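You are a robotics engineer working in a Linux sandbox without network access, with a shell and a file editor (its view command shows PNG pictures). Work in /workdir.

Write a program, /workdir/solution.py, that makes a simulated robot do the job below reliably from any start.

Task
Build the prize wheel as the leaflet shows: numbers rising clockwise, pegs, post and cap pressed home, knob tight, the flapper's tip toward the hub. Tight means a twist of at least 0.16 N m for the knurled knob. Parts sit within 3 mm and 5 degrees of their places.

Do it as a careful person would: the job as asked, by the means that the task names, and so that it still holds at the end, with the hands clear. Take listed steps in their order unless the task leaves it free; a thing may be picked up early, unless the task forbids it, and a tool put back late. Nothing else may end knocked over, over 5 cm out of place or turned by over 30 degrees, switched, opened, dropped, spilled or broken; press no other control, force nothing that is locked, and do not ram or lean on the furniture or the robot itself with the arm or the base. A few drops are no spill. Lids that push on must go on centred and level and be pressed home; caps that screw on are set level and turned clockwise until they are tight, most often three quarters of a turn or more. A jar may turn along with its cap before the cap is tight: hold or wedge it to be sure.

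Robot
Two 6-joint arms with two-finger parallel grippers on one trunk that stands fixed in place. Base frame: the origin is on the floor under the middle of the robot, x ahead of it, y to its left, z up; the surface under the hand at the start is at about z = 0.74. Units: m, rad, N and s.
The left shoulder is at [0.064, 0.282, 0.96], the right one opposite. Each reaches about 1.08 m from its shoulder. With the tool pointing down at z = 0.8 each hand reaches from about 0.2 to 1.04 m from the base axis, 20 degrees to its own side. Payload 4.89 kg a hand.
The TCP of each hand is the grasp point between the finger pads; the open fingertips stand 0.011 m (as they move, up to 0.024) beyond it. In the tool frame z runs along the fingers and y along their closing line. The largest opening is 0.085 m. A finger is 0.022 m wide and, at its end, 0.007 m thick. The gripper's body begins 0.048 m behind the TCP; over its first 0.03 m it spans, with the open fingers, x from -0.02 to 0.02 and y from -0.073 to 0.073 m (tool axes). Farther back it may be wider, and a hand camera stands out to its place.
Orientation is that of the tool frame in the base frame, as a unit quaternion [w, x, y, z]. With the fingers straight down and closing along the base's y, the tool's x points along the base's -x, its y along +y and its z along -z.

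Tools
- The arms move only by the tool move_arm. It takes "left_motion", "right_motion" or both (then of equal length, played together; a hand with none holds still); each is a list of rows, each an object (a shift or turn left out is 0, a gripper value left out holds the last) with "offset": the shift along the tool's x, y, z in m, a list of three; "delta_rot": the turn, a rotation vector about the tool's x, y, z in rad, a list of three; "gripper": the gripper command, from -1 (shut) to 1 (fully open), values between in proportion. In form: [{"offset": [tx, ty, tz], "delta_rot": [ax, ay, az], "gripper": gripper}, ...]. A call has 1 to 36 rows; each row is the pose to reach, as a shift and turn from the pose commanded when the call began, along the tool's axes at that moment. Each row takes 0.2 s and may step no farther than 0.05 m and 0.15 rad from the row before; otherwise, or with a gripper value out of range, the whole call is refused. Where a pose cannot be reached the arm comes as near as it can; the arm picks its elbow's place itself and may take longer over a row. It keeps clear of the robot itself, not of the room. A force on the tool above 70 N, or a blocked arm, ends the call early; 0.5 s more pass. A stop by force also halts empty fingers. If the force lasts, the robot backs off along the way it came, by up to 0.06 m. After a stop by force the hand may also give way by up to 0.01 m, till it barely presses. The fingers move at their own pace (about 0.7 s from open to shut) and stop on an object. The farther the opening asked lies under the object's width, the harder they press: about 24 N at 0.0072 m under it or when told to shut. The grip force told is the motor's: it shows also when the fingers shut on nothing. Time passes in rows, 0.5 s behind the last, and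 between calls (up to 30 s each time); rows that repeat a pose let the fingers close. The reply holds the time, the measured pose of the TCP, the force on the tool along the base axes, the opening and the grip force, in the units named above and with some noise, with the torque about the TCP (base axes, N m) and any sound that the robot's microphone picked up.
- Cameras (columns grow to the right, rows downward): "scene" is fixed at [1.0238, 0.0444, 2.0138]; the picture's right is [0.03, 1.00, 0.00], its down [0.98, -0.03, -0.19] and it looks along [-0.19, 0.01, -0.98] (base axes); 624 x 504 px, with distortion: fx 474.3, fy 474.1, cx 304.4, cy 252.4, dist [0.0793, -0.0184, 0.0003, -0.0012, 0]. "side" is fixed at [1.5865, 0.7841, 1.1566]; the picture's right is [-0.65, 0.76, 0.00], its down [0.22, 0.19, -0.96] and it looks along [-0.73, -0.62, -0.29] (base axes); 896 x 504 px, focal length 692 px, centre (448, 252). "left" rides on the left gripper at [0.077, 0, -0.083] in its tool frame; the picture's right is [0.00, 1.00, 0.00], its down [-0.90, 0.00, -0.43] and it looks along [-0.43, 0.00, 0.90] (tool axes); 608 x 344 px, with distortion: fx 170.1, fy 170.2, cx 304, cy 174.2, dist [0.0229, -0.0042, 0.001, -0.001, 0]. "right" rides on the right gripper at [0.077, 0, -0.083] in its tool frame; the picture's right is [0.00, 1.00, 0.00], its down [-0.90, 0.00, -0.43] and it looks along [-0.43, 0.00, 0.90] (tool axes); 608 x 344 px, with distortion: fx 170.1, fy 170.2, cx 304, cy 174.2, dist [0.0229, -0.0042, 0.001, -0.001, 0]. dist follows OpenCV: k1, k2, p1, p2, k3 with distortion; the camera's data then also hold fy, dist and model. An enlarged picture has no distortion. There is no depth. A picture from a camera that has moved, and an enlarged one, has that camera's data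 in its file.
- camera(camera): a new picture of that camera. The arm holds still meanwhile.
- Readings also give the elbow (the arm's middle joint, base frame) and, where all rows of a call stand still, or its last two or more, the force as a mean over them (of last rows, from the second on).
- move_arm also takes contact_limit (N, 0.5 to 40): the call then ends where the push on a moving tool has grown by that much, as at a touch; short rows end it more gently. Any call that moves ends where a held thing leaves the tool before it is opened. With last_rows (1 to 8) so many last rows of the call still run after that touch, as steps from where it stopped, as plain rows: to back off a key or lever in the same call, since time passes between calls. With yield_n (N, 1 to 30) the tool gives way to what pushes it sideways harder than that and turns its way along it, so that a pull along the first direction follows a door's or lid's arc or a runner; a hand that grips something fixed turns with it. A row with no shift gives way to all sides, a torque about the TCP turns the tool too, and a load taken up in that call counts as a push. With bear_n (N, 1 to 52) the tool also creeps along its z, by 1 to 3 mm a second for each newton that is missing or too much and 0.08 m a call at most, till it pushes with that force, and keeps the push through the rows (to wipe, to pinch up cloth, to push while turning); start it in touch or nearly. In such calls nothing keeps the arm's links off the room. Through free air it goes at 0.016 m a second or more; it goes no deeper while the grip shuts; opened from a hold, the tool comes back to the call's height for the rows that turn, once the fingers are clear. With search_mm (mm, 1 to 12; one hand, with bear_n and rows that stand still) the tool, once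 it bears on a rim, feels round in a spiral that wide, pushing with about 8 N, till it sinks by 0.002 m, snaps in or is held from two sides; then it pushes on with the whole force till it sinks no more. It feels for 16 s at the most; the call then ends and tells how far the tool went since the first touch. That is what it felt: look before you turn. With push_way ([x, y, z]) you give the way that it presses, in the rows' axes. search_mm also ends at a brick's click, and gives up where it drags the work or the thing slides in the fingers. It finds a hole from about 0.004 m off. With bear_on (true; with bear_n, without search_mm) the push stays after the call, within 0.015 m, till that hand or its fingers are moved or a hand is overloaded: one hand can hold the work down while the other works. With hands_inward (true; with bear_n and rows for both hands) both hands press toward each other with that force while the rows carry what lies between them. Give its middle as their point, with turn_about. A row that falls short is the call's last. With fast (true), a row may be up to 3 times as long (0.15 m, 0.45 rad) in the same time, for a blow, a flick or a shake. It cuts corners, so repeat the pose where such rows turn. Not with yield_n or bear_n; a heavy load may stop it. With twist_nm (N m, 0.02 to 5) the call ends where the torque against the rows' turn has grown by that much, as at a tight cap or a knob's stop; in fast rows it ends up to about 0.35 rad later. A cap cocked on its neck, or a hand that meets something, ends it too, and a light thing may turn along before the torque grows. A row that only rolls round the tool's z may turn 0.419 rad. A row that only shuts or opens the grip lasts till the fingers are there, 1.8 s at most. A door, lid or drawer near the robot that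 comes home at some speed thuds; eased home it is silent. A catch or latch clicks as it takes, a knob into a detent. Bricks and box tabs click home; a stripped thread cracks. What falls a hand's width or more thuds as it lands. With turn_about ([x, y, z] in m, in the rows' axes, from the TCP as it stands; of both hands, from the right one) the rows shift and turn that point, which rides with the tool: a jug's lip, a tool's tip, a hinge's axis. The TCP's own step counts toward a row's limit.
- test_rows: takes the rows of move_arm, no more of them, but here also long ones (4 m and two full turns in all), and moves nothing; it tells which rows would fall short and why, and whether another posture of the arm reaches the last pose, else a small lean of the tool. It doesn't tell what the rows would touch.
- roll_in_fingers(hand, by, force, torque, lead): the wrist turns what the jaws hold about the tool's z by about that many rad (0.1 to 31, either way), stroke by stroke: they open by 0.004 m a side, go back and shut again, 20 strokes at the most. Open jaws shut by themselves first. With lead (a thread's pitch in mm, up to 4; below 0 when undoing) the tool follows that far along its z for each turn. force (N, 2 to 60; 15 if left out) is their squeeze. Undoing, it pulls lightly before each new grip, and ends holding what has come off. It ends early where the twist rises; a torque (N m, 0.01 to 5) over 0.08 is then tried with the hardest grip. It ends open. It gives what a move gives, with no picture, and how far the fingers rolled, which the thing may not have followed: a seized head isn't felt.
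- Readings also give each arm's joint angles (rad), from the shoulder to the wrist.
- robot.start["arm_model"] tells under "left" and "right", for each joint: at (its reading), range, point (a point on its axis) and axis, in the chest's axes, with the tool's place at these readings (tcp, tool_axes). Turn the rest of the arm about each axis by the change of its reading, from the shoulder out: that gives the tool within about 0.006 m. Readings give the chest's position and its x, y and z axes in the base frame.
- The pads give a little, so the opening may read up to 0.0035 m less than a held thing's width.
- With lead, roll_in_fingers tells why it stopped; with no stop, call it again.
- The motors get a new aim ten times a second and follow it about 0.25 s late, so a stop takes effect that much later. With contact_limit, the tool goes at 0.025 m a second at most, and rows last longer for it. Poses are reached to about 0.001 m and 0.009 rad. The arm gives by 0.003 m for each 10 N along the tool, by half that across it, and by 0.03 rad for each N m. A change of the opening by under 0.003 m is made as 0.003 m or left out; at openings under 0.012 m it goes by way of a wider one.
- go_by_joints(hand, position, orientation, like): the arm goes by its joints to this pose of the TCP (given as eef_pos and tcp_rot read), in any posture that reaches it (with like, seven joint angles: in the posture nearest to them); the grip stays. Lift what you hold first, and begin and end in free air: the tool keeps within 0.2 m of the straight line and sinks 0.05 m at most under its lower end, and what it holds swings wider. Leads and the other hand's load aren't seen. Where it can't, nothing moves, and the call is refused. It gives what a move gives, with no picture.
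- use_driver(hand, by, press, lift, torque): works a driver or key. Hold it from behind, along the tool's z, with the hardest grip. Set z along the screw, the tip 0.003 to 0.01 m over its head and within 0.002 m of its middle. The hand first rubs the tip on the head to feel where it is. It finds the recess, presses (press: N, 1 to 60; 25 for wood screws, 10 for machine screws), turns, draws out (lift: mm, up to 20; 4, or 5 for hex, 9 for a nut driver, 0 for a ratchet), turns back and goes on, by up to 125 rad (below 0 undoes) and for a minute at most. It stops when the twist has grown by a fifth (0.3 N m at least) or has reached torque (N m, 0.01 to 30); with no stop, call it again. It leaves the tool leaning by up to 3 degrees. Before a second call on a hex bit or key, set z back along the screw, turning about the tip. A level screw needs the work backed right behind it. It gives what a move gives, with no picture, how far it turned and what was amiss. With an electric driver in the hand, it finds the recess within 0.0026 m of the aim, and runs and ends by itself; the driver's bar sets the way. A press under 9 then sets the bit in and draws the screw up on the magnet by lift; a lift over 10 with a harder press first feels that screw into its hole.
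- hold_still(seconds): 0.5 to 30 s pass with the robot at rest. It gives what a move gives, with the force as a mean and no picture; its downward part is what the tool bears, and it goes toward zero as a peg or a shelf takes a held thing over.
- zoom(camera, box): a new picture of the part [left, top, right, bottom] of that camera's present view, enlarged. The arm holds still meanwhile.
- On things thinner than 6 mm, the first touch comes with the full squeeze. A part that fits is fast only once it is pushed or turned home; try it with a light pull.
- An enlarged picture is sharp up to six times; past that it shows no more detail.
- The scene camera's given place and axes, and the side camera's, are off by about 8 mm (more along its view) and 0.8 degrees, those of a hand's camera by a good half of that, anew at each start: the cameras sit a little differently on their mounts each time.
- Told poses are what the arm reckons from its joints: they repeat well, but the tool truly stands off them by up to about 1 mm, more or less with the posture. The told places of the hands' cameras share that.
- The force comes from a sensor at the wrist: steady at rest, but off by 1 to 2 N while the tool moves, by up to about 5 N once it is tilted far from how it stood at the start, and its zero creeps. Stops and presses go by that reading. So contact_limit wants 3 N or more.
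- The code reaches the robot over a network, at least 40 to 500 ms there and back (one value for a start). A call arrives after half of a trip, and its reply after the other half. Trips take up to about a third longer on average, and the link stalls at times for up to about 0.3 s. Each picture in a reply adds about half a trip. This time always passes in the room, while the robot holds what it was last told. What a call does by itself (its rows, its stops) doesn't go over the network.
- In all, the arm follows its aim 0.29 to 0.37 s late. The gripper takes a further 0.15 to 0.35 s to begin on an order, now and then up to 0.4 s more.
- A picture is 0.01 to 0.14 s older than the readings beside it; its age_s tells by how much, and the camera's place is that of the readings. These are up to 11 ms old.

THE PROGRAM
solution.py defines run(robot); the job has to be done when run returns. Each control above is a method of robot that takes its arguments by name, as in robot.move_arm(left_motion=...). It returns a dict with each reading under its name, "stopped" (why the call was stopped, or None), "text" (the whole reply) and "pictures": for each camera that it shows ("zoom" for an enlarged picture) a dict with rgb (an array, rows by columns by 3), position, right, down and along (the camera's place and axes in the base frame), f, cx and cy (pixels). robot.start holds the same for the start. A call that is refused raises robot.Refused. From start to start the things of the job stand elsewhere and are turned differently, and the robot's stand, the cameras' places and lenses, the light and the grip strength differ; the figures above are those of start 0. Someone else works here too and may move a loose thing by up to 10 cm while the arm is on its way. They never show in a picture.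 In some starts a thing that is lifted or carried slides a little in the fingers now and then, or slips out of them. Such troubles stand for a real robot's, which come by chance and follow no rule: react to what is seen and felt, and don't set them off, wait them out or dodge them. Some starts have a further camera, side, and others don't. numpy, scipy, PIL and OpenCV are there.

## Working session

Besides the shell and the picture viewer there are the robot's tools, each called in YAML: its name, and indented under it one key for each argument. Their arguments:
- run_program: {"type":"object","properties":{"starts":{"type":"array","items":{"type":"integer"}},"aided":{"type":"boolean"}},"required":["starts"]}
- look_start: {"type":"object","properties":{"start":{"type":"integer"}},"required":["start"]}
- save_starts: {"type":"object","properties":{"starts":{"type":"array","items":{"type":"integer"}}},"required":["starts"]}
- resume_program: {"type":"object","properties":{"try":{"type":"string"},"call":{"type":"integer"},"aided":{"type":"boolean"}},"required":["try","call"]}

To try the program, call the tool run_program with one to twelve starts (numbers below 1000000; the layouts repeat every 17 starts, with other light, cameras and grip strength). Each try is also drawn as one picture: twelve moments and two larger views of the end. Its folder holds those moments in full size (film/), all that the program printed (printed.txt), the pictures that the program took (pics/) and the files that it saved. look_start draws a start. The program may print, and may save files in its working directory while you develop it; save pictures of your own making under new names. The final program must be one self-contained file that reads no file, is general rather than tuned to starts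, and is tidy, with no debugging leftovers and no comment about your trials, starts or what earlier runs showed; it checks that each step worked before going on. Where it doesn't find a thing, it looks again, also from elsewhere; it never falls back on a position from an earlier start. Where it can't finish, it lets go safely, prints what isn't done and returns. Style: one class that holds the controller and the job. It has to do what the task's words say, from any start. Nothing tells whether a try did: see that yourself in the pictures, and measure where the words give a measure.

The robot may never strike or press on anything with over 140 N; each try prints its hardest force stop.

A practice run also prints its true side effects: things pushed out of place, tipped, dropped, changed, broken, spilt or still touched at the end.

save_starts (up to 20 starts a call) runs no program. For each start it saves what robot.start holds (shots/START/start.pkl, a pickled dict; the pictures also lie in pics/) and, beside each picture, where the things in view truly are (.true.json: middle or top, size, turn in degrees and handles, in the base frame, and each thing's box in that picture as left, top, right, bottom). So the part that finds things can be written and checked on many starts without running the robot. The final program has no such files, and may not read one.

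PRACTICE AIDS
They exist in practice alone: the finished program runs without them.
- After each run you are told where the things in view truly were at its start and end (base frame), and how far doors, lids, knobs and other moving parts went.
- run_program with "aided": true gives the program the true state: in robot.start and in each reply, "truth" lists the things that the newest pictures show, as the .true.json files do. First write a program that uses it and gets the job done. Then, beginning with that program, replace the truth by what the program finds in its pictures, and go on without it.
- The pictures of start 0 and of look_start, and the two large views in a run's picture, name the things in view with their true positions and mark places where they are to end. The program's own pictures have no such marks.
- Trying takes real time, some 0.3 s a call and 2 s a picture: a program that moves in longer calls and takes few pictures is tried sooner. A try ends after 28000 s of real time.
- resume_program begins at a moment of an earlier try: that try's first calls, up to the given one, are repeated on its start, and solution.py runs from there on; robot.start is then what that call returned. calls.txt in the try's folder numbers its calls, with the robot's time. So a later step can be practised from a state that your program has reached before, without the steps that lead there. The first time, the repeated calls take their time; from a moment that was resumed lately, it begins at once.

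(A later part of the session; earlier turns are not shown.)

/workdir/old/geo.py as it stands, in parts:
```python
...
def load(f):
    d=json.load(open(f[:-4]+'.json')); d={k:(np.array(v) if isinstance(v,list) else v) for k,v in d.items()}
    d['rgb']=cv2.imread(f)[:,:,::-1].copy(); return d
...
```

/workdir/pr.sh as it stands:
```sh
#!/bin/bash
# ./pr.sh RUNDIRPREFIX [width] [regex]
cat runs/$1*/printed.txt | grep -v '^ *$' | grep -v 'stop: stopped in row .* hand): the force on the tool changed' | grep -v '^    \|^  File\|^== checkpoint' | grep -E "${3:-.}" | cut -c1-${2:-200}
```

```bash
cd /workdir; ./pr.sh 019_start17 190 | awk '/^\[4(3[5-9]|[4-9][0-9]) |^\[5[0-3][0-9] /' ; ls runs/019_start17* | head -20; sed -n 445,460p runs/019_start17*/calls.txt | cut -c1-250
```

```text
[439 694s] locate wheel 0.927 (741.4 -40.3 31.4 h24.5 t0.0) v099
[440 694s] inspect peg 4 0.898 (652.8 23.4 33.3 h24.5 t0.9) v100 [  0.56   0.03  -0.13  -3.01 -16.19   0.  ]
[442 697s] locate wheel 0.9323 (740.7 -40.2 31.5 h24.4 t0.0) v101
[443 697s] inspect peg 5 0.9194 (730.2 -148.8 37.6 h24.4 t0.7) v102 [0.23 0.21 4.1  7.62 8.89 0.  ]
[445 700s] touched peg 5 True [ 0.53  0.82  1.33  4.44 -0.53 -2.94] [-0.6  0.8  1.4] 
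[447 703s] bore 12 [ 0.2 -0.3 11.6] 
[447 703s] pressed peg 5 False [ 0.93  0.62  0.53  5.11 -2.42 -2.94]
[449 706s] bore 20 [-0.9 -0.8 19.9] 
[449 706s] pressed peg 5 False [ 1.33  0.52  0.23  3.91 -4.97 -2.94]
[451 709s] bore 28 [-1.1 -1.6 27.9] 
[451 709s] pressed peg 5 False [ 2.03  0.42 -0.17  5.26 -8.74 -4.82]
[453 712s] bore 36 [-0.9 -2.2 35.5] 
[453 712s] pressed peg 5 False [  2.63   0.22  -0.27   6.6  -12.5   -2.94]
[458 717s] locate wheel 0.9418 (740.4 -39.3 31.5 h25.4 t0.0) v103
[459 717s] inspect peg 5 0.8147 (731.5 -147.9 33.2 h25.4 t0.3) v104 [ 0.11  0.47 -0.33  3.16 -3.76  0.  ]
[463 724s] work wheel 0.8946 (740.1 -39.8 31.5 h25.4 t0.0)
[475 733s] locate wheel 0.9053 (740.3 -39.7 31.5 h25.3 t0.0) v105
[476 733s] inspect peg 5 0.8571 (731.0 -148.3 33.0 h25.3 t0.3) v106 [-0.14  0.52 -0.47  4.26 -3.89 -0.  ]
[478 736s] touched peg 5 True [ 0.8   0.   -2.9   3.06  3.25  0.45] [-0.1 -0.4  1.3] 
[480 739s] bore 12 [-0.7 -1.4 11.5] 
[480 739s] pressed peg 5 False [ 1.7  -0.2  -3.6   3.75  1.38  0.45]
[482 742s] bore 20 [-0.9 -1.8 19.2] 
[482 742s] pressed peg 5 True [ 2.1  -0.3  -3.9   2.57 -1.19  0.45]
[487 748s] locate wheel 0.9745 (740.4 -39.1 31.5 h25.2 t0.0) v107
[488 748s] inspect peg 5 0.8548 (730.8 -148.4 35.2 h25.2 t0.6) v108 [-0.52 -0.02  1.71  7.67 -6.25 -0.  ]
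[490 750s] locate wheel 0.9456 (740.8 -39.6 31.4 h25.2 t0.0) v109
[491 750s] inspect peg 6 0.871 (642.5 -85.9 36.0 h25.2 t1.2) v110 [  0.8   -0.02   2.51  -6.3  -19.4    0.  ]
[493 753s] touched peg 6 True [ 0.62 -0.17  1.56  3.76  1.38  0.32] [-0.4  1.1  0.6] 
[495 756s] bore 12 [-1.8  0.6 11.4] 
[495 756s] pressed peg 6 False [ 0.52  0.33  0.46 -2.38 -5.13  2.2 ]
[497 759s] bore 20 [-3.7 -1.  18.7] 
[497 759s] pressed peg 6 False [ 0.32  0.63  0.16 -4.26 -5.82  0.32]
[499 762s] bore 28 [-5.7 -2.1 27.4] 
[499 762s] pressed peg 6 False [ 0.22  0.53 -0.14 -6.14 -6.51  0.32]
[501 765s] bore 36 [-5.4 -2.4 35.1] 
[501 765s] pressed peg 6 False [  0.02   0.23  -0.44  -4.76 -10.26   0.32]
[506 770s] locate wheel 0.9475 (741.5 -39.8 31.4 h25.3 t0.0) v111
[507 770s] inspect peg 6 0.898 (642.9 -86.6 32.4 h25.3 t1.6) v112 [  0.25  -0.28  -0.98 -22.59 -16.88   0.  ]
[511 776s] work wheel 0.8946 (740.7 -40.2 31.4 h25.3 t0.0)
[523 787s] locate wheel 0.9096 (740.9 -39.4 31.5 h25.6 t0.0) v113
[524 787s] inspect peg 6 0.9388 (642.5 -86.7 32.6 h25.6 t1.8) v114 [  0.25  -0.19  -0.95  -0.79 -31.71  -0.  ]
[526 790s] touched peg 6 True [ 0.41 -0.62 -3.12 -1.91  0.59 -2.3 ] [0.4 0.  1.9] 
[528 793s] bore 12 [-1.5 -0.9 10.5] 
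[528 793s] pressed peg 6 False [ 0.61 -1.12 -3.62 -4.41 -0.73 -2.3 ]
[530 796s] bore 20 [-1.4 -0.7 18.7] 
[530 796s] pressed peg 6 True [ 0.71 -2.02 -4.02 -6.19 -6.46 -2.3 ]
[535 801s] locate wheel 0.9203 (741.0 -39.6 31.5 h26.0 t0.0) v115
[536 801s] inspect peg 6 0.9355 (642.8 -87.5 33.6 h26.0 t0.5) v116 [ 0.17 -0.    0.05 -4.75 -7.29 -0.  ]
[538 803s] locate wheel 0.9438 (740.2 -39.9 31.5 h26.0 t0.0) v117
[539 803s] inspect segment 1 0.9524 (813.2 -44.5 43.2 h-3.8 t0.0) v118 [ 0.06  0.42 -0.3   0.    0.    1.94]
calls.txt
film
film.png
pics
printed.txt
solution.py
state0001.pkl
state0044.pkl
state0059.pkl
state0070.pkl
state0086.pkl
state0101.pkl
state0118.pkl
state0135.pkl
state0150.pkl
state0166.pkl
state0185.pkl
state0200.pkl
state0218.pkl
state0235.pkl
445 700.0 s move_arm
446 701.0 s move_arm
447 703.0 s move_arm
448 703.9 s move_arm
449 705.9 s move_arm
450 706.9 s move_arm
451 708.9 s move_arm
452 709.8 s move_arm
453 711.8 s move_arm
454 713.0 s move_arm
455 714.1 s move_arm
456 715.3 s move_arm
457 716.9 s move_arm
458 717.0 s zoom
459 717.2 s zoom
460 718.7 s move_arm
```

```bash
cd /workdir; for s in 18 19 20; do echo == $s; ./pr.sh 019_start$s 130 'touched peg|pressed peg|inspect peg|go home' | awk '{ $2=""; print }' | cut -c1-100 | sed -n '7,80p' | head -64; done
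```

```text
== 18
[493  inspect peg 1 0.9516 (501.9 2.2 35.1 h-66.9 t1.2) v080 [ -0.25 1.3 1.35 13.19 -17.36 -0. ]
[495  touched peg 1 True [1. 0.2 0.64 1.79 0.89 2.96] [0.2 0.4 1.7]
[497  pressed peg 1 False [ 1.3 1. 0.14 3.57 -2.68 0.28]
[499  pressed peg 1 False [ 1.3 1.4 -0.26 3.58 -2.69 1.17]
[501  pressed peg 1 False [ 1. 1.5 -0.86 8.05 -7.16 2.96]
[503  pressed peg 1 True [ 1. 2.6 -5.46 8.94 -8.95 0.28]
[509  inspect peg 1 0.9804 (502.4 2.1 33.1 h-67.4 t1.2) v082 [ 0.42 0.47 -0.65 16.07 -12.3 0. ]
[512  inspect peg 2 0.9835 (676.1 75.0 40.4 h-67.2 t2.1) v084 [ 0.53 -0.55 6.54 -17.78 -31.41 0. ]
[514  touched peg 2 True [ 1.03 0.39 1.17 -1.79 -0.89 -2.76] [-0.1 0.4 1.3]
[516  pressed peg 2 False [ 1.53 0.89 -0.23 -0.01 -4.47 -3.64]
[518  pressed peg 2 True [ 1.73 1.19 -4.33 0.88 -6.26 -0.96]
[524  inspect peg 2 0.9839 (676.4 74.1 34.0 h-67.8 t2.3) v086 [ 0.35 -0.07 0.25 -26.92 -30.93 -0. ]
[527  inspect peg 3 0.8821 (543.6 -97.7 36.0 h-68.0 t2.4) v088 [-0. 1.07 2.5 39.85 10.16 0. ]
[529  touched peg 3 True [ 1.03 0.88 1.11 -0.63 1.9 2.02] [0.4 0.3 1.9]
[531  pressed peg 3 False [1.53 0.78 0.41 1.9 0.63 3.92]
[533  pressed peg 3 True [ 1.23 0.78 -4.09 3.17 -3.16 2.02]
[538  inspect peg 3 0.7703 (543.3 -97.0 32.7 h-68.1 t0.9) v090 [ 0.2 0.4 -0.55 15.88 0.07 0. ]
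[541  inspect peg 4 0.9677 (651.1 -112.0 37.6 h-68.1 t1.5) v092 [-0.37 0.34 4.32 -0.86 25.47 -0. ]
[543  touched peg 4 True [-0.09 -0.18 1.33 -2.53 -5.06 -4.27] [0.6 0.2 1.9]
[545  pressed peg 4 False [ 0.81 0.52 0.43 0.63 -8.23 -4.27]
[547  pressed peg 4 True [ 2.01 0.42 -4.07 -0. -12.65 -4.27]
[553  inspect peg 4 0.9677 (651.7 -111.6 35.2 h-67.3 t0.9) v094 [-0.27 -0.27 1.91 13.2 9.24 -0. ]
[556  inspect peg 5 0.9677 (567.5 89.5 38.3 h-67.1 t1.8) v096 [ 0.09 0.15 4.87 -27.55 -14.88 0. ]
[558  touched peg 5 True [ 0.59 -0.18 1.35 -0.01 -4.47 0.26] [-0.5 -0.3 1.3]
[560  pressed peg 5 False [ 0.39 0.12 -1.35 1.77 -8.06 0.26]
[562  pressed peg 5 True [ 0.99 0.32 -4.25 2.65 -14.32 0.26]
[568  inspect peg 5 1 (569.0 89.2 32.8 h-67.8 t0.4) v098 [-0.21 0.6 -0.74 4.59 -5.99 0. ]
[571  inspect peg 6 0.9355 (718.3 -26.4 36.5 h-67.9 t1.2) v100 [ -0.49 0.74 2.98 -21.32 1.83 -0. ]
[573  touched peg 6 True [ 0.16 -0.11 1.06 1.9 0.64 -0.16] [-0.2 -0.9 1.6]
[575  pressed peg 6 False [ 0.56 0.29 -0.34 5.07 -2.52 -0.16]
[577  pressed peg 6 True [ 0.96 -0.01 -4.24 5.7 -4.42 -0.16]
[583  inspect peg 6 0.9194 (717.3 -26.9 33.7 h-68.3 t0.5) v102 [-0.04 0.03 0.06 8.62 -0.28 -0. ]
Setback:  knob doesn't go home.
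Setback:  knob doesn't go home.
Setback:  knob doesn't go home.
Setback:  knob doesn't go home.
Setback:  knob doesn't go home.
Setback:  knob doesn't go home.
Setback:  knob doesn't go home.
== 19
[412  inspect peg 1 0.8515 (879.5 -203.5 37.6 h144.8 t1.3) v087 [ 0.5 -0.65 4.02 20.13 -8.48 0. ]
[414  touched peg 1 True [ 0.51 0.2 1.39 0.43 -1.95 -0.06] [0.3 0.3 1.4]
[416  pressed peg 1 False [ 1.51 0.1 0.09 1.72 -7.81 -0.06]
[418  pressed peg 1 True [ 2.01 0.1 -4.01 1.72 -7.81 -0.06]
[424  inspect peg 1 0.9592 (879.8 -202.0 32.6 h145.0 t1.0) v089 [ 0.1 -0.87 -1.03 -6.8 -16.6 0. ]
[427  inspect peg 2 0.8057 (692.2 -186.3 36.9 h145.2 t1.8) v091 [ -0.37 -1.04 3.17 -31.15 0.63 -0. ]
[429  touched peg 2 True [ 0.78 0.16 1.06 0.44 -1.95 0.95] [0.6 0.6 2.2]
[431  pressed peg 2 False [ 1.28 0.56 0.16 -1.51 -2.39 0.95]
[433  pressed peg 2 False [ 1.18 0.66 -0.14 -0.64 -6.29 0.95]
[435  pressed peg 2 False [ 1.48 0.36 -0.64 -2.15 -8.68 0.95]
[437  pressed peg 2 False [ 1.48 -0.04 -0.94 -1.28 -12.58 0.95]
[443  inspect peg 2 0.9032 (693.4 -187.0 35.3 h145.9 t2.1) v093 [ 0.2 -1.59 1.51 -36.44 -2.1 0. ]
Setback:  peg 2 doesn't go home.
[461  inspect peg 2 0.8226 (693.8 -186.8 35.0 h145.8 t3.2) v095 [ -0.08 -1.77 1.12 -56.29 -2.56 -0. 
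[463  touched peg 2 True [0.74 0.24 0.38 0. 0. 1.44] [0.4 0.1 1.5]
[465  pressed peg 2 False [ 1.04 0.34 -0.42 0.19 -1.99 1.44]
[467  pressed peg 2 False [ 1.04 0.34 -0.82 0.38 -3.98 -0.74]
[469  pressed peg 2 False [ 1.14 0.04 -1.12 0.38 -3.98 1.44]
[471  pressed peg 2 False [ 0.94 -0.26 -1.42 0.94 -9.95 -0.74]
[477  inspect peg 2 0.6551 (692.7 -188.4 39.5 h146.4 t2.5) v097 [ 0.99 -0.54 5.52 -4.96 -44.12 0. ]
Setback:  peg 2 doesn't go home.
[494  inspect peg 2 0.7917 (693.3 -188.7 32.8 h146.4 t0.7) v099 [ 0.17 -0.54 -1.15 -5.66 10.06 0. ]
[496  touched peg 2 True [-0.17 0.33 -3.85 -4.35 1.04 2.03] [ 0.1 -0.3 2. ]
[498  pressed peg 2 False [-0.07 0.03 -4.45 -3.44 -2.86 3.98]
[500  pressed peg 2 True [ 0.13 -0.17 -4.95 -3.44 -2.86 3.98]
[506  inspect peg 2 0.8333 (693.3 -189.6 33.1 h146.5 t0.8) v101 [-0.19 -0.15 -0.84 5.34 13.61 0. ]
[509  inspect peg 3 0.9351 (784.5 -249.2 37.8 h146.9 t1.7) v103 [ 0.73 -0.1 3.91 7.37 -28.2 -0. ]
[511  touched peg 3 True [ 0.69 0.35 1.21 4.36 -1.02 1.2 ] [0. 0.9 1.9]
[513  pressed peg 3 False [ 0.79 0.55 -0.09 4.82 -2.96 3.15]
[515  pressed peg 3 False [ 1.69 0.25 -0.29 5.75 -6.85 3.15]
[517  pressed peg 3 False [ 1.59 0.05 -0.59 4.74 -11.21 3.15]
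[519  pressed peg 3 False [ 1.49 -0.05 -0.99 6.13 -17.05 1.2 ]
[525  inspect peg 3 0.9677 (787.2 -248.6 35.6 h148.1 t1.6) v105 [ 0.23 -0.38 1.76 -25.77 12.07 -0. ]
Setback:  peg 3 doesn't go home.
[542  inspect peg 3 0.9355 (787.0 -248.9 36.0 h148.0 t1.6) v107 [ 0.17 -0.42 2.18 -26.75 5.18 -0. ]
[544  touched peg 3 True [ 0.58 0.02 1.12 -1.76 -2.22 0.96] [-0.5 0.3 1.7]
[546  pressed peg 3 False [ 1.28 0.32 -0.08 -1.76 -2.22 0.96]
[548  pressed peg 3 False [ 1.58 0.22 -0.28 -1.53 -4.2 0.96]
[550  pressed peg 3 False [ 1.78 0.12 -0.58 -1.08 -8.18 0.96]
[552  pressed peg 3 False [ 2.58 -0.18 -0.78 -2.84 -10.39 2.95]
[558  inspect peg 3 0.871 (787.1 -248.9 35.5 h148.1 t2.3) v109 [ -0.11 -0.49 1.79 -34.76 20.13 -0. ]
Setback:  peg 3 doesn't go home.
[575  inspect peg 3 0.9516 (787.5 -248.7 35.4 h148.1 t3.0) v111 [ 0. -0.53 1.61 -40.06 34.24 -0. ]
[577  touched peg 3 True [ 0.67 0.51 1.04 -1.45 -2.42 3.91] [0.6 0.2 1.6]
[579  pressed peg 3 False [ 1.87 0.61 0.04 0. -8.25 4.4 ]
[581  pressed peg 3 False [ 2.27 0.51 -0.26 0. -8.25 4.4 ]
[583  pressed peg 3 False [ 2.57 0.31 -0.56 0.98 -12.13 4.4 ]
[585  pressed peg 3 False [ 3.47 0.41 -0.66 1.95 -16.01 6.34]
[591  inspect peg 3 0.9677 (787.7 -248.4 35.1 h148.4 t2.5) v113 [ 0.02 -0.7 1.25 -37.45 24.04 -0. ]
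Setback:  peg 3 doesn't go home.
[608  inspect peg 3 0.8548 (787.7 -248.8 35.4 h148.5 t1.9) v115 [ 0.05 -0.2 1.63 -31.58 12.49 -0. ]
[611  touched peg 3 True [0.6 0.31 0.54 3.5 4.44 1.04] [0.4 0.6 1.7]
[613  pressed peg 3 False [ 1.5 0.51 -0.36 4.21 -1.52 3.03]
[615  pressed peg 3 True [ 2. 0.11 -4.36 4.44 -3.5 3.03]
[621  inspect peg 3 0.92 (786.3 -249.0 33.2 h147.8 t0.6) v117 [ 0.12 -0.27 -0.56 -11.22 -0.26 -0. ]
[624  inspect peg 4 0.92 (699.9 -81.1 33.7 h147.6 t1.3) v119 [-1.06 -1.26 0.08 20.49 8.56 -0. ]
[626  touched peg 4 True [ 1.14 0.67 1.43 1.91 -7.77 -2.97] [ 0. -0.6 1.7]
[628  pressed peg 4 False [ 1.14 1.07 -0.17 3.85 -7.29 -2.97]
[630  pressed peg 4 True [ 1.04 1.47 -4.17 4.8 -11.17 -2.97]
[636  inspect peg 4 0.8776 (700.1 -81.7 31.7 h147.3 t0.3) v121 [-0.68 -0.79 -1.73 2.73 3.9 -0. ]
[639  inspect peg 5 0.9677 (796.1 -32.0 38.6 h147.4 t2.3) v123 [-0.22 -0.01 5.27 39.04 5.56 -0. ]
[641  touched peg 5 True [ 0.88 -0.41 2.56 0.95 -3.88 1.05] [ 0. -0.8 1.8]
[643  pressed peg 5 False [ 0.78 0.39 -0.14 3.83 -7.3 1.05]
[645  pressed peg 5 True [ 1.68 -0.31 -4.34 4.78 -11.19 3.46]
== 20
[319  inspect peg 1 0.9273 (691.6 -147.9 33.9 h90.1 t2.1) v083 [ 0.99 -1.58 -0.13 32.25 -16.1 0. ]
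[321  touched peg 1 True [0.14 0.13 1.43 3.34 2.97 0.8 ] [-0.5 0. 1.8]
[323  pressed peg 1 False [ 1.14 0.23 -0.27 0.52 -1.93 0.8 ]
[325  pressed peg 1 True [ 0.94 -0.27 -4.77 3.49 -5.27 0.8 ]
[331  inspect peg 1 0.9375 (690.5 -148.1 32.3 h89.6 t0.9) v085 [ 0.72 -0.52 -1.74 -10.52 -11.13 -0. 
[334  inspect peg 2 0.902 (691.3 69.7 39.9 h89.7 t2.3) v087 [-0.26 -0.33 6.1 3. 39.44 -0. ]
[336  touched peg 2 True [ 0.79 0.06 4.06 -0.76 1.85 5.63] [ 0.5 -0.3 1.9]
[338  pressed peg 2 False [ 0.89 0.26 0.16 0.76 -1.85 5.63]
[340  pressed peg 2 True [ 1.89 0.66 -4.34 3.04 -7.4 5.63]
[346  inspect peg 2 0.875 (692.7 69.3 33.3 h89.3 t0.4) v089 [ 0.09 -0.93 -0.27 -7.41 1.71 -0. ]
[349  inspect peg 3 0.9194 (784.5 -96.5 37.5 h89.3 t1.5) v091 [-0.2 -0.13 3.69 16.58 21.37 -0. ]
[351  touched peg 3 True [ 0.66 0.77 1.7 2.02 -7.74 -1.66] [0.7 0.1 1.6]
[353  pressed peg 3 False [ 0.86 0.67 -0.6 2.53 -9.67 -1.66]
[355  pressed peg 3 True [ 1.56 1.17 -4.1 4.97 -11.1 -1.66]
[361  inspect peg 3 0.9375 (784.9 -94.3 32.8 h89.6 t0.8) v093 [ 0.54 -0.56 -1.03 -0.25 -13.49 0. ]
[364  inspect peg 4 0.8776 (597.5 16.9 32.8 h89.7 t1.6) v095 [ 0.98 -1.44 -0.8 -0.88 28.5 -0. ]
[366  touched peg 4 True [ 0.55 0.5 1.06 3.04 -7.4 -0.38] [0.4 0.4 1.5]
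[368  pressed peg 4 True [ 0.85 0.5 -4.04 5.65 -8.49 -0.38]
[373  inspect peg 4 0.9167 (598.2 16.8 31.9 h89.1 t0.2) v097 [ 0.64 -0.84 -1.62 -3.4 -1.66 0. ]
[376  inspect peg 5 0.8827 (596.7 -92.9 35.5 h89.0 t1.6) v099 [ 0.21 -1.04 1.94 -1.9 28.18 0. ]
[378  touched peg 5 True [ 0.48 0.49 0.93 -2.44 1.44 3.71] [-0.1 0.2 1.6]
[380  pressed peg 5 False [ 0.88 0.39 0.23 -1.94 -0.5 3.71]
[382  pressed peg 5 False [ 0.68 0.39 -0.17 1.5 -5.81 3.71]
[384  pressed peg 5 False [ 0.68 0.29 -0.27 1.5 -5.81 3.71]
[386  pressed peg 5 False [ 0.68 0.29 -0.47 2. -7.74 3.71]
[392  inspect peg 5 0.9032 (596.6 -93.1 36.5 h89.3 t2.8) v101 [ -0.07 -0.83 2.82 -45.31 17.88 -0. ]
Setback:  peg 5 doesn't go home.
[409  inspect peg 5 0.9839 (595.8 -92.3 37.4 h89.4 t1.9) v103 [ 0.06 -0.3 3.9 -31.02 9.54 0. ]
[412  touched peg 5 True [ 0.03 -0.4 1.11 1.38 -7.07 2.53] [0.6 0.1 1.4]
[414  pressed peg 5 False [ 0.23 -0.4 0.31 -0.03 -5.65 2.53]
[416  pressed peg 5 False [-0.27 -0.1 -0.09 -0.03 -5.65 2.53]
[418  pressed peg 5 True [-0.77 0.1 -4.59 1.37 -9.91 1.11]
[424  inspect peg 5 1 (595.5 -91.4 33.1 h89.0 t0.6) v105 [ 0.29 -0.3 -0.25 3.24 -10.1 -0. ]
[427  inspect peg 6 0.8871 (786.2 14.6 37.6 h89.2 t2.3) v107 [ 0.62 -0.16 4.01 37.38 13.16 0. ]
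[429  touched peg 6 True [ 0.68 0.28 1.68 -1.45 -4.23 -2.35] [-0.4 -0.1 1.1]
[431  pressed peg 6 False [ 1.38 0.88 -0.02 -0.06 -8.49 -2.35]
[433  pressed peg 6 True [ 0.98 0.58 -4.32 -1.49 -9.89 -2.35]
[439  inspect peg 6 0.9796 (785.4 13.5 33.0 h88.9 t0.7) v109 [ 0.54 0.02 -0.77 5.89 -11.11 0. ]
Setback:  knob doesn't go home.
Setback:  knob doesn't go home.
Setback:  knob doesn't go home.
Setback:  knob doesn't go home.
Setback:  knob doesn't go home.
Setback:  knob doesn't go home.
Setback:  knob doesn't go home.
Setback:  knob doesn't go home.
Setback:  knob doesn't go home.
Setback:  knob doesn't go home.
```

```bash
cd /workdir; ls runs/019_start17* | grep -v '^v\|^state'; ls shots/0 shots/0/pics; python3 - <<'E'
import json
d=json.load(open('shots/0/pics/'+[f for f in __import__('os').listdir('shots/0/pics') if 'scene' in f and 'true' in f][0]))
for t in (d if isinstance(d,list) else d.get('things',d)):
    if any(k in str(t) for k in ('knob','cap','post','cover')): print(str(t)[:330])
E
./pr.sh 019_start17 420 'knob' | head -12
```

```text
calls.txt
film
film.png
pics
printed.txt
solution.py
shots/0:
pics
start.pkl

shots/0/pics:
000_left.json
000_left.png
000_left.true.json
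000_right.json
000_right.png
000_right.true.json
000_scene.json
000_scene.png
000_scene.true.json
000_side.json
000_side.png
000_side.true.json
{'name': 'hub cover', 'centre': [0.48, -0.439, 0.748], 'size': [0.11, 0.11, 0.016], 'yaw': 178.0, 'tilt': 0, 'foot_top_z': [0.74, 0.756], 'box': [101, 140, 142, 177]}
[606 874s] plan knob right  tilt 0 w33 cost 0.0 turn 0 
[608 877s] locate knob 1 (636.2 199.7 0.1 h0.0 t0.0) v146
[616 888s] load knob 0.9149 (739.6 -39.9 92.3 h15.5 t0.3) v148 [ 0.27  0.09 -0.13 -0.14 -1.5   0.09]
[617 890s] down knob True 9.799 [ 0.3 -0.3  1.6] [ 0.28  0.31  9.8  -3.1  -3.67  1.05]
[621 893s] inspect knob 0.9759 (740.4 -40.2 80.9 h90.2 t0.6) v150 [-0.08 -0.66  8.82 11.03  1.08  0.  ]
[624 896s] inspect knob 0.939 (740.6 -40.0 80.9 h90.2 t0.4) v152 [ 0.13 -0.87  8.77  7.05  0.9  -0.  ]
[635 1079s] inspect knob 0.859 (740.6 -39.9 73.1 h90.2 t0.2) v154 [ 0.19 -0.85  1.05 -3.83 -0.34 -0.  ]
[637 1082s] touched knob True [-0.06 -0.08  4.    1.04 -3.86  0.74] [ 0.2 -0.1  1.5] 
[639 1085s] pressed knob False [-0.16 -0.08  3.9   1.04 -3.86  0.74]
[643 1088s] inspect knob 0.878 (740.7 -40.1 73.2 h90.2 t0.5) v156 [-0.02 -0.93  1.13  8.92  2.21 -0.  ]
Setback: the knob doesn't go home.
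[658 1103s] inspect knob 0.8659 (740.7 -40.3 73.8 h90.2 t0.3) v158 [-0.18 -0.9   1.73  5.86 -0.69 -0.  ]
```

```bash
cd /workdir; ./pr.sh 019_start18 150 'Setback|seek|plan|down|searched|work' | grep -v knob | cut -c1-130 | head -90
```

```text
[44 63s] seek ['peg 6'] left
[54 63s] seek ['peg 6'] right
[64 63s] seek ['peg 6'] [ 0.61 -0.21  0.74]
[75 84s] plan bearing left  tilt -12 w48 cost 0.3 turn 0 
[87 113s] down bearing True -0.3342 [0.2 0.6 2.2] [ 0.8  -0.14 -0.33  2.32 -2.53 -3.69]
[91 116s] plan wheel left  tilt 0 w38 cost 0.0 turn 0 
Setback: the wheel isn't where it was.
[96 125s] work base 0.9405 (609.4 -11.7 -0.0 h-90.0 t0.0)
[106 125s] seek ['peg 6'] left
[116 125s] seek ['peg 6'] right
[126 125s] seek ['peg 6'] [ 0.61 -0.21  0.74]
[137 145s] seek ['peg 6'] [ 0.81 -0.01  0.74]
[148 151s] plan wheel left  tilt 0 w38 cost 0.1 turn 0 
[159 178s] down wheel True -0.3108 [-0.1 -1.4  2.7] [ 0.12  0.18 -0.31 -3.85  8.34  2.4 ]
[166 186s] plan segment 1 right  tilt 0 w53 cost 0.1 turn 0 
Setback: the segment 1 slipped out of the fingers.
[178 208s] work wheel 0.9153 (609.6 -11.5 31.8 h-64.7 t0.0)
[188 208s] seek ['peg 6'] left
[198 208s] seek ['peg 6'] right
[208 208s] seek ['peg 6'] [ 0.61 -0.21  0.74]
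[219 227s] plan segment 1 right  tilt 0 w53 cost 0.2 turn 0 
[230 247s] down segment 1 True -0.3244 [0.1 0.7 3. ] [ 0.35 -0.33 -0.32  5.06  1.25  2.06]
[235 251s] plan segment 2 right  tilt 0 w53 cost 0.2 turn 0 
[246 271s] down segment 2 True -0.2409 [0.1 0.9 1.2] [ 0.07 -0.04 -0.24  0.26  0.88 -3.61]
[250 274s] plan segment 3 right  tilt 0 w53 cost 0.1 turn 0 
[262 294s] down segment 3 True 0.1752 [0.  0.9 2.4] [ 0.19  0.59  0.18  1.39 -2.79  2.78]
[266 297s] plan segment 4 right  tilt 0 w53 cost 0.1 turn 0 
[277 314s] down segment 4 True 0.3051 [1.1 0.3 1.3] [ 0.38  0.11  0.31 -4.33 -1.02  3.53]
[281 317s] plan segment 5 right  tilt 0 w53 cost 0.1 turn 0 
[292 337s] down segment 5 True 0.09567 [-0.4  0.2  1.9] [ 0.    0.55  0.1  -4.98 -1.03 -4.06]
[296 340s] plan segment 6 left  tilt 0 w53 cost 0.1 turn 0 
Setback: the segment 6 slipped out of the fingers.
[308 364s] work wheel 0.8901 (609.8 -11.4 31.9 h-65.7 t0.0)
[318 364s] seek ['peg 6'] left
[328 364s] plan segment 6 left  tilt 0 w53 cost 0.3 turn 0 
[339 395s] down segment 6 True 0.4318 [0.2 0.4 0.6] [ 1.06 -0.01  0.43 -3.21 -2.07  3.93]
[343 398s] plan peg 1 right  tilt 35 w10 cost 0.3 turn 0 
[356 425s] down peg 1 True 2.561 [ 0.3 -0.4  0.6] [-0.   -0.63  2.52 -1.25 -1.97  1.11]
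[360 428s] plan peg 4 right  tilt 25 w10 cost 0.7 turn 0 
[371 450s] down peg 4 True 3.226 [-0.4  0.8  2. ] [-0.11 -0.06  3.17  5.61 -3.21 -1.02]
[375 453s] plan peg 3 right  tilt 0 w10 cost 2.7 turn 0 [0.58 0.22]
[385 476s] plan peg 3 left  tilt 45 w10 cost 0.2 turn 0 
[397 501s] down peg 3 True 2.435 [-0.2  0.4  0.5] [ 0.2  -0.18  2.34 -3.71 -5.01  3.9 ]
[401 504s] plan peg 5 left  tilt 0 w36 cost 2.7 turn 0 [ 0.27 -0.13]
[412 528s] plan peg 5 right  tilt 45 w10 cost 0.3 turn 0 
[424 554s] down peg 5 True 2.73 [-0.3  0.4  2.2] [ 0.12 -0.49  2.67  4.25 -5.33  0.22]
[428 557s] plan peg 2 left  tilt 0 w36 cost 2.7 turn 0 [ 0.33 -0.07]
[439 583s] plan peg 2 left  tilt 45 w10 cost 0.3 turn 0 
[451 604s] down peg 2 True 2.346 [-0.4 -1.   1.5] [ 0.05 -0.98  2.35  5.3   2.58 -1.77]
[455 607s] plan peg 6 right  tilt 0 w36 cost 2.8 turn 0 [0.41 0.06]
[459 619s] plan peg 6 right  tilt 0 w36 cost 2.8 turn 0 [0.31 0.11]
[471 640s] plan peg 6 left  tilt 45 w10 cost 0.3 turn 0 
[484 666s] down peg 6 True 2.527 [-1.7 -0.6  1.7] [-0.12 -0.06  2.35 -3.99  7.32 -0.38]
[627 833s] plan cover left  tilt 0 w40 cost 0.0 turn 0 
[639 857s] down cover True 26.31 [-1.3  0.3 -0.8] [ 0.21  0.14 26.31  5.12  0.15 -2.09]
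[644 863s] down cover True 27.18 [0.2 0.  0.3] [ 1.25  0.32 27.18  0.91  0.88 -0.15]
[646 868s] searched cover 0.684 [-0.2 -0.1  1.8] [0.35 1.82 0.68 0.91 0.87 1.78]
[694 1094s] work wheel 0.8984 (609.3 -12.2 31.6 h120.1 t0.0)
[791 1170s] work wheel 0.8909 (609.2 -12.2 31.6 h120.2 t0.0)
[821 1216s] work wheel 0.907 (609.4 -12.2 31.4 h120.2 t0.0)
[851 1261s] work wheel 0.9067 (609.2 -12.2 31.7 h120.1 t0.0)
[881 1305s] work wheel 0.8986 (609.3 -12.2 31.7 h120.2 t0.0)
[991 1402s] work wheel 0.8987 (609.3 -12.2 31.6 h120.2 t0.0)
[1022 1449s] work wheel 0.9107 (609.3 -12.2 31.5 h120.3 t0.0)
[1047 1488s] work wheel 0.9064 (609.4 -12.2 31.5 h120.2 t0.0)
[1154 1585s] work wheel 0.9027 (609.4 -12.2 31.4 h120.1 t0.0)
```

```bash
cd /workdir; ./pr.sh 019_start18 170 | awk '/^\[6[2-5][0-9] /'; echo; ./pr.sh 019_start20 170 'cover' | head -14; echo;  ./pr.sh 019_start19 170 'cover' | head -8
```

```text
[621 833s] locate wheel 0.9431 (609.3 -12.2 31.6 h120.1 t0.0) v121
[622 833s] inspect segment 1 0.9365 (545.7 25.1 43.6 h151.0 t0.0) v122 [ 0.73 -0.7   0.01  0.    0.   14.89]
[623 833s] inspect segment 2 0.9524 (609.6 61.6 43.6 h89.4 t0.0) v123 [  0.82  -0.5   -0.04   0.     0.   -12.84]
[624 833s] inspect segment 3 0.9524 (672.4 24.9 43.1 h30.7 t0.0) v124 [ 0.22  0.46 -0.55  0.    0.   10.48]
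[625 833s] inspect segment 4 0.9403 (672.6 -48.4 43.3 h-29.9 t0.0) v125 [-0.06  0.18 -0.33  0.    0.    0.15]
[626 833s] inspect segment 5 0.9683 (609.7 -85.4 43.6 h-89.8 t0.0) v126 [ 0.14  0.25 -0.03  0.    0.    0.4 ]
[627 833s] inspect segment 6 0.8417 (545.8 -49.6 43.5 h-149.7 t0.0) v127 [ 0.7   0.42 -0.12  0.    0.    2.82]
[627 833s] plan cover left  tilt 0 w40 cost 0.0 turn 0 
[630 843s] locate cover 0.9449 (866.0 307.3 0.2 h0.0 t0.0) v128
[632 846s] at grasp [ 0.63 -0.34  0.12  0.    2.    0.  ] [-0.3  1.2  1.1]
[633 848s] grip 0.0396 0.0396 [-0.2  1.1  1. ]
[636 853s] locate wheel 0.9932 (609.6 -11.1 31.6 h120.1 t0.0) v129
[638 856s] load cover 0.9386 (609.6 -12.5 92.4 h-30.1 t0.4) v130 [-0.   -0.43 -0.15  0.4  -0.72 -0.3 ]
[639 857s] down cover True 26.31 [-1.3  0.3 -0.8] [ 0.21  0.14 26.31  5.12  0.15 -2.09]
[641 859s] locate wheel 0.9933 (609.9 -11.1 31.5 h120.1 t0.0) v131
[643 861s] load cover 0.9475 (610.3 -12.4 91.8 h-29.5 t0.2) v132 [-0.18  0.18 -0.17  0.15 -0.45  0.04]
[644 863s] down cover True 27.18 [0.2 0.  0.3] [ 1.25  0.32 27.18  0.91  0.88 -0.15]
[645 867s] bore 8 [0.  0.  2.4] snap
[646 868s] searched cover 0.684 [-0.2 -0.1  1.8] [0.35 1.82 0.68 0.91 0.87 1.78]
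[649 871s] locate wheel 0.9961 (609.5 -11.0 31.6 h120.1 t0.0) v133
[650 871s] inspect cover 0.9301 (609.9 -11.1 56.4 h-90.0 t0.0) v134 [-1.54  0.36  0.37  0.    0.    0.  ]
[650 871s] plan knob left  tilt 0 w33 cost 0.0 turn 0 
[652 874s] locate knob 0.988 (364.1 -187.8 -0.1 h0.0 t0.0) v135
[654 878s] at grasp [-0.22 -0.01 -0.03  6.31 -0.45  1.36] [ 0.2 -0.1 -0.2]
[655 880s] grip 0.032 0.0326 [ 0.  -1.   0.2]
[658 884s] locate wheel 0.995 (609.5 -11.1 31.6 h120.1 t0.0) v136

[464 805s] plan cover right  tilt 0 w40 cost 0.2 turn 0 
[466 813s] locate cover 0.9914 (504.8 -427.2 0.2 h0.0 t0.0) v126
[474 828s] load cover 0.9405 (690.0 -39.5 92.1 h15.2 t0.3) v128 [-0.16 -0.39  0.11 -1.09  0.81 -0.23]
[475 831s] down cover True 14.62 [ 0.1  0.4 -0.3] [ 0.35 -0.6  14.62 -2.74 -3.89 -0.61]
[479 835s] load cover 0.9454 (689.7 -38.6 92.1 h15.2 t0.2) v130 [ 0.07  0.34 -0.12 -1.2  -0.15  0.14]
[480 839s] down cover True 0.7286 [ 0.5 -0.8  2.2] [ 0.5  -0.23  0.73 -0.63  4.51  9.27]
[484 842s] inspect cover 0.9523 (690.3 -39.5 56.3 h90.2 t0.0) v132 [-0.29 -0.32  0.45  0.    0.    0.  ]

[709 1024s] plan cover right  tilt 0 w40 cost 0.1 turn 0 
[711 1029s] locate cover 0.978 (525.0 -465.8 0.1 h0.0 t0.0) v155
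[719 1041s] load cover 0.9359 (790.2 -140.7 92.1 h15.1 t0.2) v157 [ 0.09 -0.57 -0.28 -0.75 -1.07  0.16]
[720 1044s] down cover True 0.8387 [-0.2 -0.1  1.7] [ 0.4  -0.28  0.84  0.98  3.26  0.99]
[724 1048s] inspect cover 0.9315 (790.8 -140.0 56.4 h90.0 t0.0) v159 [-0.02 -0.63  0.48  0.    0.    0.  ]
```

```bash
cd /workdir; ./pr.sh 019_start19 170 | grep -B7 -A3 -E 'missed the|slid too far' | cut -c1-160; echo; ./pr.sh 019_start20 170 | grep -A12 -E 'DRAG' | cut -c1-160
```

```text
[179 302s] down segment 6 True 0.3574 [-0.8  0.3  1.9] [ 0.64 -0.45  0.36  2.04  0.52 -4.62]
[182 306s] locate wheel 0.9455 (790.4 -140.6 31.6 h87.4 t0.0) v040
[183 306s] inspect segment 6 0.9444 (717.9 -137.8 43.4 h177.4 t0.0) v041 [-0.42  0.48 -0.18  0.    0.   -0.21]
[183 306s] plan peg 2 right  tilt 45 w10 cost 0.3 turn 0 
[186 315s] locate peg 2 0.9948 (609.5 -543.5 4.8 h-30.4 t90.0) v042
[188 318s] at grasp [-0.4   0.16  0.54 -0.1  -2.8  -1.19] [-0.4 -0.3 -0.1]
[189 320s] grip 0 0.01 [-0.4 -0.5 -0.2]
Setback: the fingers missed the peg 2.
[193 327s] work wheel 0.8976 (790.1 -140.7 31.6 h87.4 t0.0)
[203 327s] plan peg 1 right  tilt 35 w10 cost 0.5 turn 0 
[205 341s] locate peg 1 0.9758 (625.2 -647.9 4.9 h-29.9 t90.0) v043
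--
[219 360s] plan peg 5 right  tilt 25 w10 cost 1.2 turn 0 
[222 370s] locate peg 5 0.8609 (670.0 -204.6 4.8 h71.7 t90.0) v048
[222 370s] locate rack 0.6536 (623.9 -194.6 0.0 h90.5 t0.0) v049
[224 374s] at grasp [ 0.2   0.76  0.03 -1.34 -4.92  0.45] [ 0.  -0.5 -0.2]
[225 375s] grip 0.0101 0.01 [ 0.1 -0.4  0.4]
[228 382s] locate wheel 0.8402 (790.4 -140.2 32.0 h97.6 t0.0) v050
[230 385s] load peg 5 0.8281 (775.4 -32.3 51.9 h-53.0 t1.9) v051 [-0.29 -0.2   0.21 -0.08 -0.21 16.23]
Setback: the peg 5 has slid too far in the fingers.
[233 394s] laid peg 5 -0.8476
[237 400s] work wheel 0.8858 (790.3 -140.2 32.0 h97.6 t0.0)
[247 400s] plan peg 3 right  tilt 45 w10 cost 0.6 turn 0 

[235 445s] plan peg 4 right DRAG [-0.02  0.03] cost 5.3
[238 454s] locate peg 4 0.6263 (482.7 -91.2 4.8 h46.1 t90.0) v063
[238 454s] locate rack 0.8826 (526.4 -96.5 0.1 h89.9 t0.0) v064
[238 454s] locate peg 6 0.8958 (509.7 -95.0 4.7 h-160.9 t90.0) v065
[241 461s] bore 4 [-0.4 -0.5  4.4] 
[242 463s] bore 4 [ 1.4 -1.5  0.6] 
[243 465s] plan peg 4 right  tilt 25 w10 cost 0.8 turn 0 
[245 467s] locate peg 4 0.3963 (448.1 -69.1 4.9 h42.5 t90.0) v066
Setback: the peg 4 isn't where it was.
[249 475s] work wheel 0.9335 (690.3 -39.7 32.3 h90.0 t0.0)
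[259 475s] plan peg 4 right  tilt 20 w10 cost 3.2 turn 0 [ 0.61 -0.34]
[261 490s] locate peg 4 0.5762 (480.1 -88.1 4.8 h-134.3 t90.0) v067
[261 490s] locate rack 0.8587 (526.4 -91.5 0.1 h90.1 t0.0) v068
```

```bash
cd /workdir; cat src/g_plan.py
```

```text
    # ------------------------------------------------------------ planning

    def seats(self, name):
        """The poses, in the frame of the thing that takes it, in which the part may be fitted."""
        host, seats = SEATS[name]
        if name in SEGMENTS[1:]:
            first = self.things[SEGMENTS[0]].seat
            seats = np.array([turn(z=-60 * DEG * SEGMENTS.index(name)) @ first])
        for peg in PEGS if name in PEGS else ():
            if self.fitted(peg):
                seats = seats[norm(seats[:, :3, 3] - self.things[peg].seat[:3, 3]) > 20 * MM]
        return host, seats

    def hold_costs(self, name, poses, solids, wanted=True):
        """For each hand, grasp and pose of the part, the effort of holding it there."""
        holds = KINDS[name].holds
        costs = np.full((2, len(holds), len(poses)), np.inf)
        for k, hand in enumerate(HANDS):
            for width in {hold.span for hold in holds}:
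                chosen = np.flatnonzero(np.broadcast_to(wanted, costs.shape[:2])[k] & [hold.span == width for hold in holds])
                if len(chosen):
                    tools = np.vstack([poses @ holds[g].tool for g in chosen])
                    costs[k, chosen] = self.effort(hand, tools, width + 6 * MM, solids).reshape(len(chosen), -1)
        return costs

    def takes(self, name, T, solids):
        """The alike poses of a part that rests at T, and the effort of taking it by each hand and grasp."""
        sort = KINDS[name]
        poses = T @ ROUND if sort.turns == 1 else T[None]
        extra = [abs(hold.tilt) / (45 * DEG) * (0.1 if name in PEGS else 0.9) + hold.rough for hold in sort.holds]
        return poses, self.hold_costs(name, poses, solids) + np.c_[extra]

    @staticmethod
    def fit_holds(name):
        """Which grasps will do for fitting a part. A leaning hand has to see the part from its side."""
        tools = np.array([hold.tool for hold in KINDS[name].holds])
        lean = np.arccos(-tools[:, 2, 2].clip(-1, 1))
        fine = np.array([not hold.rough for hold in KINDS[name].holds])
        return fine & ((lean < 25 * DEG) | ((lean < 66 * DEG) & (tools[:, 2, 0] < 0)))

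    def finishes(self, name, wanted):
        """For each hand and grasp the least effort of fitting the part, its seat, and by how much the
        wheel has to be turned first."""
        host, seats = self.seats(name)
        wanted = wanted & self.fit_holds(name)
        start = self.things[host].T
        best = Record(cost=np.full(wanted.shape, np.inf), seat=np.zeros((*wanted.shape, 4, 4)), turn=np.zeros(wanted.shape))
        period = 360 if name in SEGMENTS[1:] or (name in PEGS and len(seats) < len(SEATS[name][1])) else 60
        for angle in wrap(np.arange(0, period if host == "wheel" else 1, 30) * DEG, period * DEG):
            self.move_thing(host, start @ turn(z=angle))
            costs = self.hold_costs(name, self.things[host].T @ seats, self.solids([name]), wanted)
            least = costs.min(2) + (angle != 0) * (TURN_COST + 0.1 * abs(angle))
            better = least < best.cost
            best.cost[better], best.seat[better], best.turn[better] = least[better], seats[costs.argmin(2)][better], angle
            if best.cost.min() < TURN_COST:
                break
        self.move_thing(host, start)
        return best

    def free_spots(self, name):
        """Places on the table, handy for either arm or both, where the part is in nothing's way."""
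        spots = grid(*[np.arange(low + 0.08, high - 0.08, 0.02) for low, high in self.table.T])
        centres = np.c_[spots, np.full(len(spots), TABLE + 8 * MM)]
        solids = self.solids([name]) + placed(BUILT, self.things["base"].T)
        spare = gaps(solids, centres, np.full(len(spots), KINDS[name].radius), 0.06)
        remote = 0.3 * norm(spots - self.things["base"].T[:2, 3])
        awkward = np.array([np.abs(norm(spots - (SHOULDER * MIRROR[hand])[:2]) - 0.58) for hand in HANDS])
        chosen = []
        for demerit in np.repeat([awkward.max(0), *awkward], 4, 0):
            merit = np.where(spare > 15 * MM, 3 * spare - demerit - remote, -np.inf)
            for spot in chosen:
                merit[norm(spots - spot) < 0.07] = -np.inf
            if np.isfinite(merit.max()):
                chosen.append(spots[merit.argmax()])
        return chosen

    def plan(self, name, aside=False):
        """The part's next move: into its seat, else to a place from where it can get there. None if no
        hand can get at it."""
        sort, solids = KINDS[name], self.solids([name])
        poses, take = self.takes(name, self.things[name].T, solids)
        first = take.min(2)

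        def move(costs, **rest):
            k, g = np.unravel_index(costs.argmin(), costs.shape)
            return Record(name=name, hand=HANDS[k], hold=sort.holds[g], part=poses[take[k, g].argmin()],
                          cost=costs[k, g], **{key: value[k, g] for key, value in rest.items()})

        best = self.plan_drag(name) if first.min() > DRAG_COST else Record(cost=np.inf)
        if np.isfinite(first.min()):
            last = np.where([self.fit_holds(name)] * 2, 0, np.inf)
            if not aside:
                end = self.finishes(name, np.isfinite(first))
                best = min(best, move(first + end.cost, seat=end.seat, turn=end.turn), key=lambda move: move.cost)
                if best.cost < STAGE_COST + first.min() + 0.5:
                    return best
                last = self.finishes(name, np.ones(first.shape, bool)).cost
            handy = np.isfinite(first) & (first.argsort(1).argsort(1) < 10)
            for spot in self.free_spots(name):
                poses_there = shift(*spot, TABLE) @ spins(12) @ sort.rest
                there = self.hold_costs(name, poses_there, solids, handy | np.isfinite(last))
                onward = (there + last[..., None]).min((0, 1))
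                costs = first[..., None] + there + (onward.min() if sort.turns == 1 else onward) + STAGE_COST
                if costs.min() < best.cost:
                    best = move(costs.min(2), place=poses_there[costs.argmin(2)])
        return best if np.isfinite(best.cost) else None

    def plan_drag(self, name):
        """How a fingertip can pull a part over the table to where a hand can take it, or nearer to that."""
        sort, T, solids = KINDS[name], self.things[name].T, self.solids([name])
        corners = carry(T, sort.corners)
        top = shift(*(corners.min(0) + corners.max(0))[:2] / 2, corners[:, 2].max())
        tips = np.vstack([top @ ROUND @ DOWN @ turn(y=tilt) @ shift(PAD_HALF * np.sign(tilt), 0, -fingertip(0))
                          for tilt in np.array([0, -25, 25, -40, 40, -50, 50]) * DEG])
        rim = carry(T, sort.body.edges[::len(sort.body.edges) // 40 + 1, :3])
        options = sorted(((cost, hand, k) for hand in HANDS for k, cost in enumerate(self.effort(hand, tips, 0, solids))))
        best = Record(cost=np.inf)
        for length, angle in grid((0.04, 0.07, 0.1, 0.14, 0.18), np.arange(24) * 15 * DEG):
            steps = np.array([shift(*polar(share * length, angle)) for share in np.linspace(0, 1, 13)[1:]])
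            there = steps[-1] @ T
            swept = np.vstack([carry(step, rim) for step in steps])
            room = gaps(solids, swept, np.zeros(len(swept)), 12 * MM).reshape(len(steps), -1).min(1)
            inside = (there[:2, 3] > self.table[0] + 0.06).all() and (there[:2, 3] < self.table[1] - 0.06).all()
            if not inside or np.isinf(options[0][0]) or (room < np.minimum(room[0], 6 * MM)).any() or room[0] < 0:
                continue
            far = min(norm(there[:2, 3] - (SHOULDER * MIRROR[hand])[:2]) for hand in HANDS)
            cost = DRAG_COST + 6 * length + min(self.takes(name, there, solids)[1].min(), 20 * max(far, 0.8))
            for start, hand, k in options[:6]:
                if cost + start < best.cost:
                    total = cost + max(start, self.effort(hand, steps[2::3] @ tips[k], 0, solids).max())
                    if total < best.cost:
                        best = Record(name=name, hand=hand, tool=tips[k], step=steps[-1], cost=total)
        return best

    def in_the_way(self):
        """The loose parts that would be hard to take once the wheel is on the base."""
        wheel = placed(BUILT, self.things["base"].T)
        names, order = [], [name for name in sum(STEPS[2:], []) if name in self.things]
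        for k, name in enumerate(order):
            T = self.things[name].T
            if gaps(wheel, T[None, :3, 3], np.array([KINDS[name].radius]), 1.0)[0] < 0.1 and name != "post":
                others = self.solids(["wheel", *order[:k + 1]])
                before, after = (self.takes(name, T, solids)[1].min() for solids in (others, others + wheel))
                if after > before + 0.7 + 0.4 * self.doubt:
                    names.append(name)
        return names

    def neighbours(self, name):
        """The loose parts next to a part, the nearest first."""
        centre = carry(self.things[name].T, KINDS[name].corners.mean(0))[None]
        apart = {other: gaps(self.things[other].solids, centre, np.array([KINDS[name].radius]), 1.0)[0]
                 for other in SEATS if other in self.things and other != name and not self.fitted(other)}
        return sorted((other for other in apart if apart[other] < 40 * MM), key=apart.get)

    def choose(self, names):
        """The next move toward fitting the easiest of some alike parts."""
        for name in self.in_the_way() if names == ["wheel"] else ():
            move = self.plan(name, aside=True)
            if move:
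                return move
        moves = [move for move in map(self.plan, names) if move]
        if moves:
            return min(moves, key=lambda move: move.cost)
        for other in sum(map(self.neighbours, names), []):
            move = self.plan(other, aside=True)
            if move:
                return move
        raise Trouble(f"no hand can take the {names[0]}")
```

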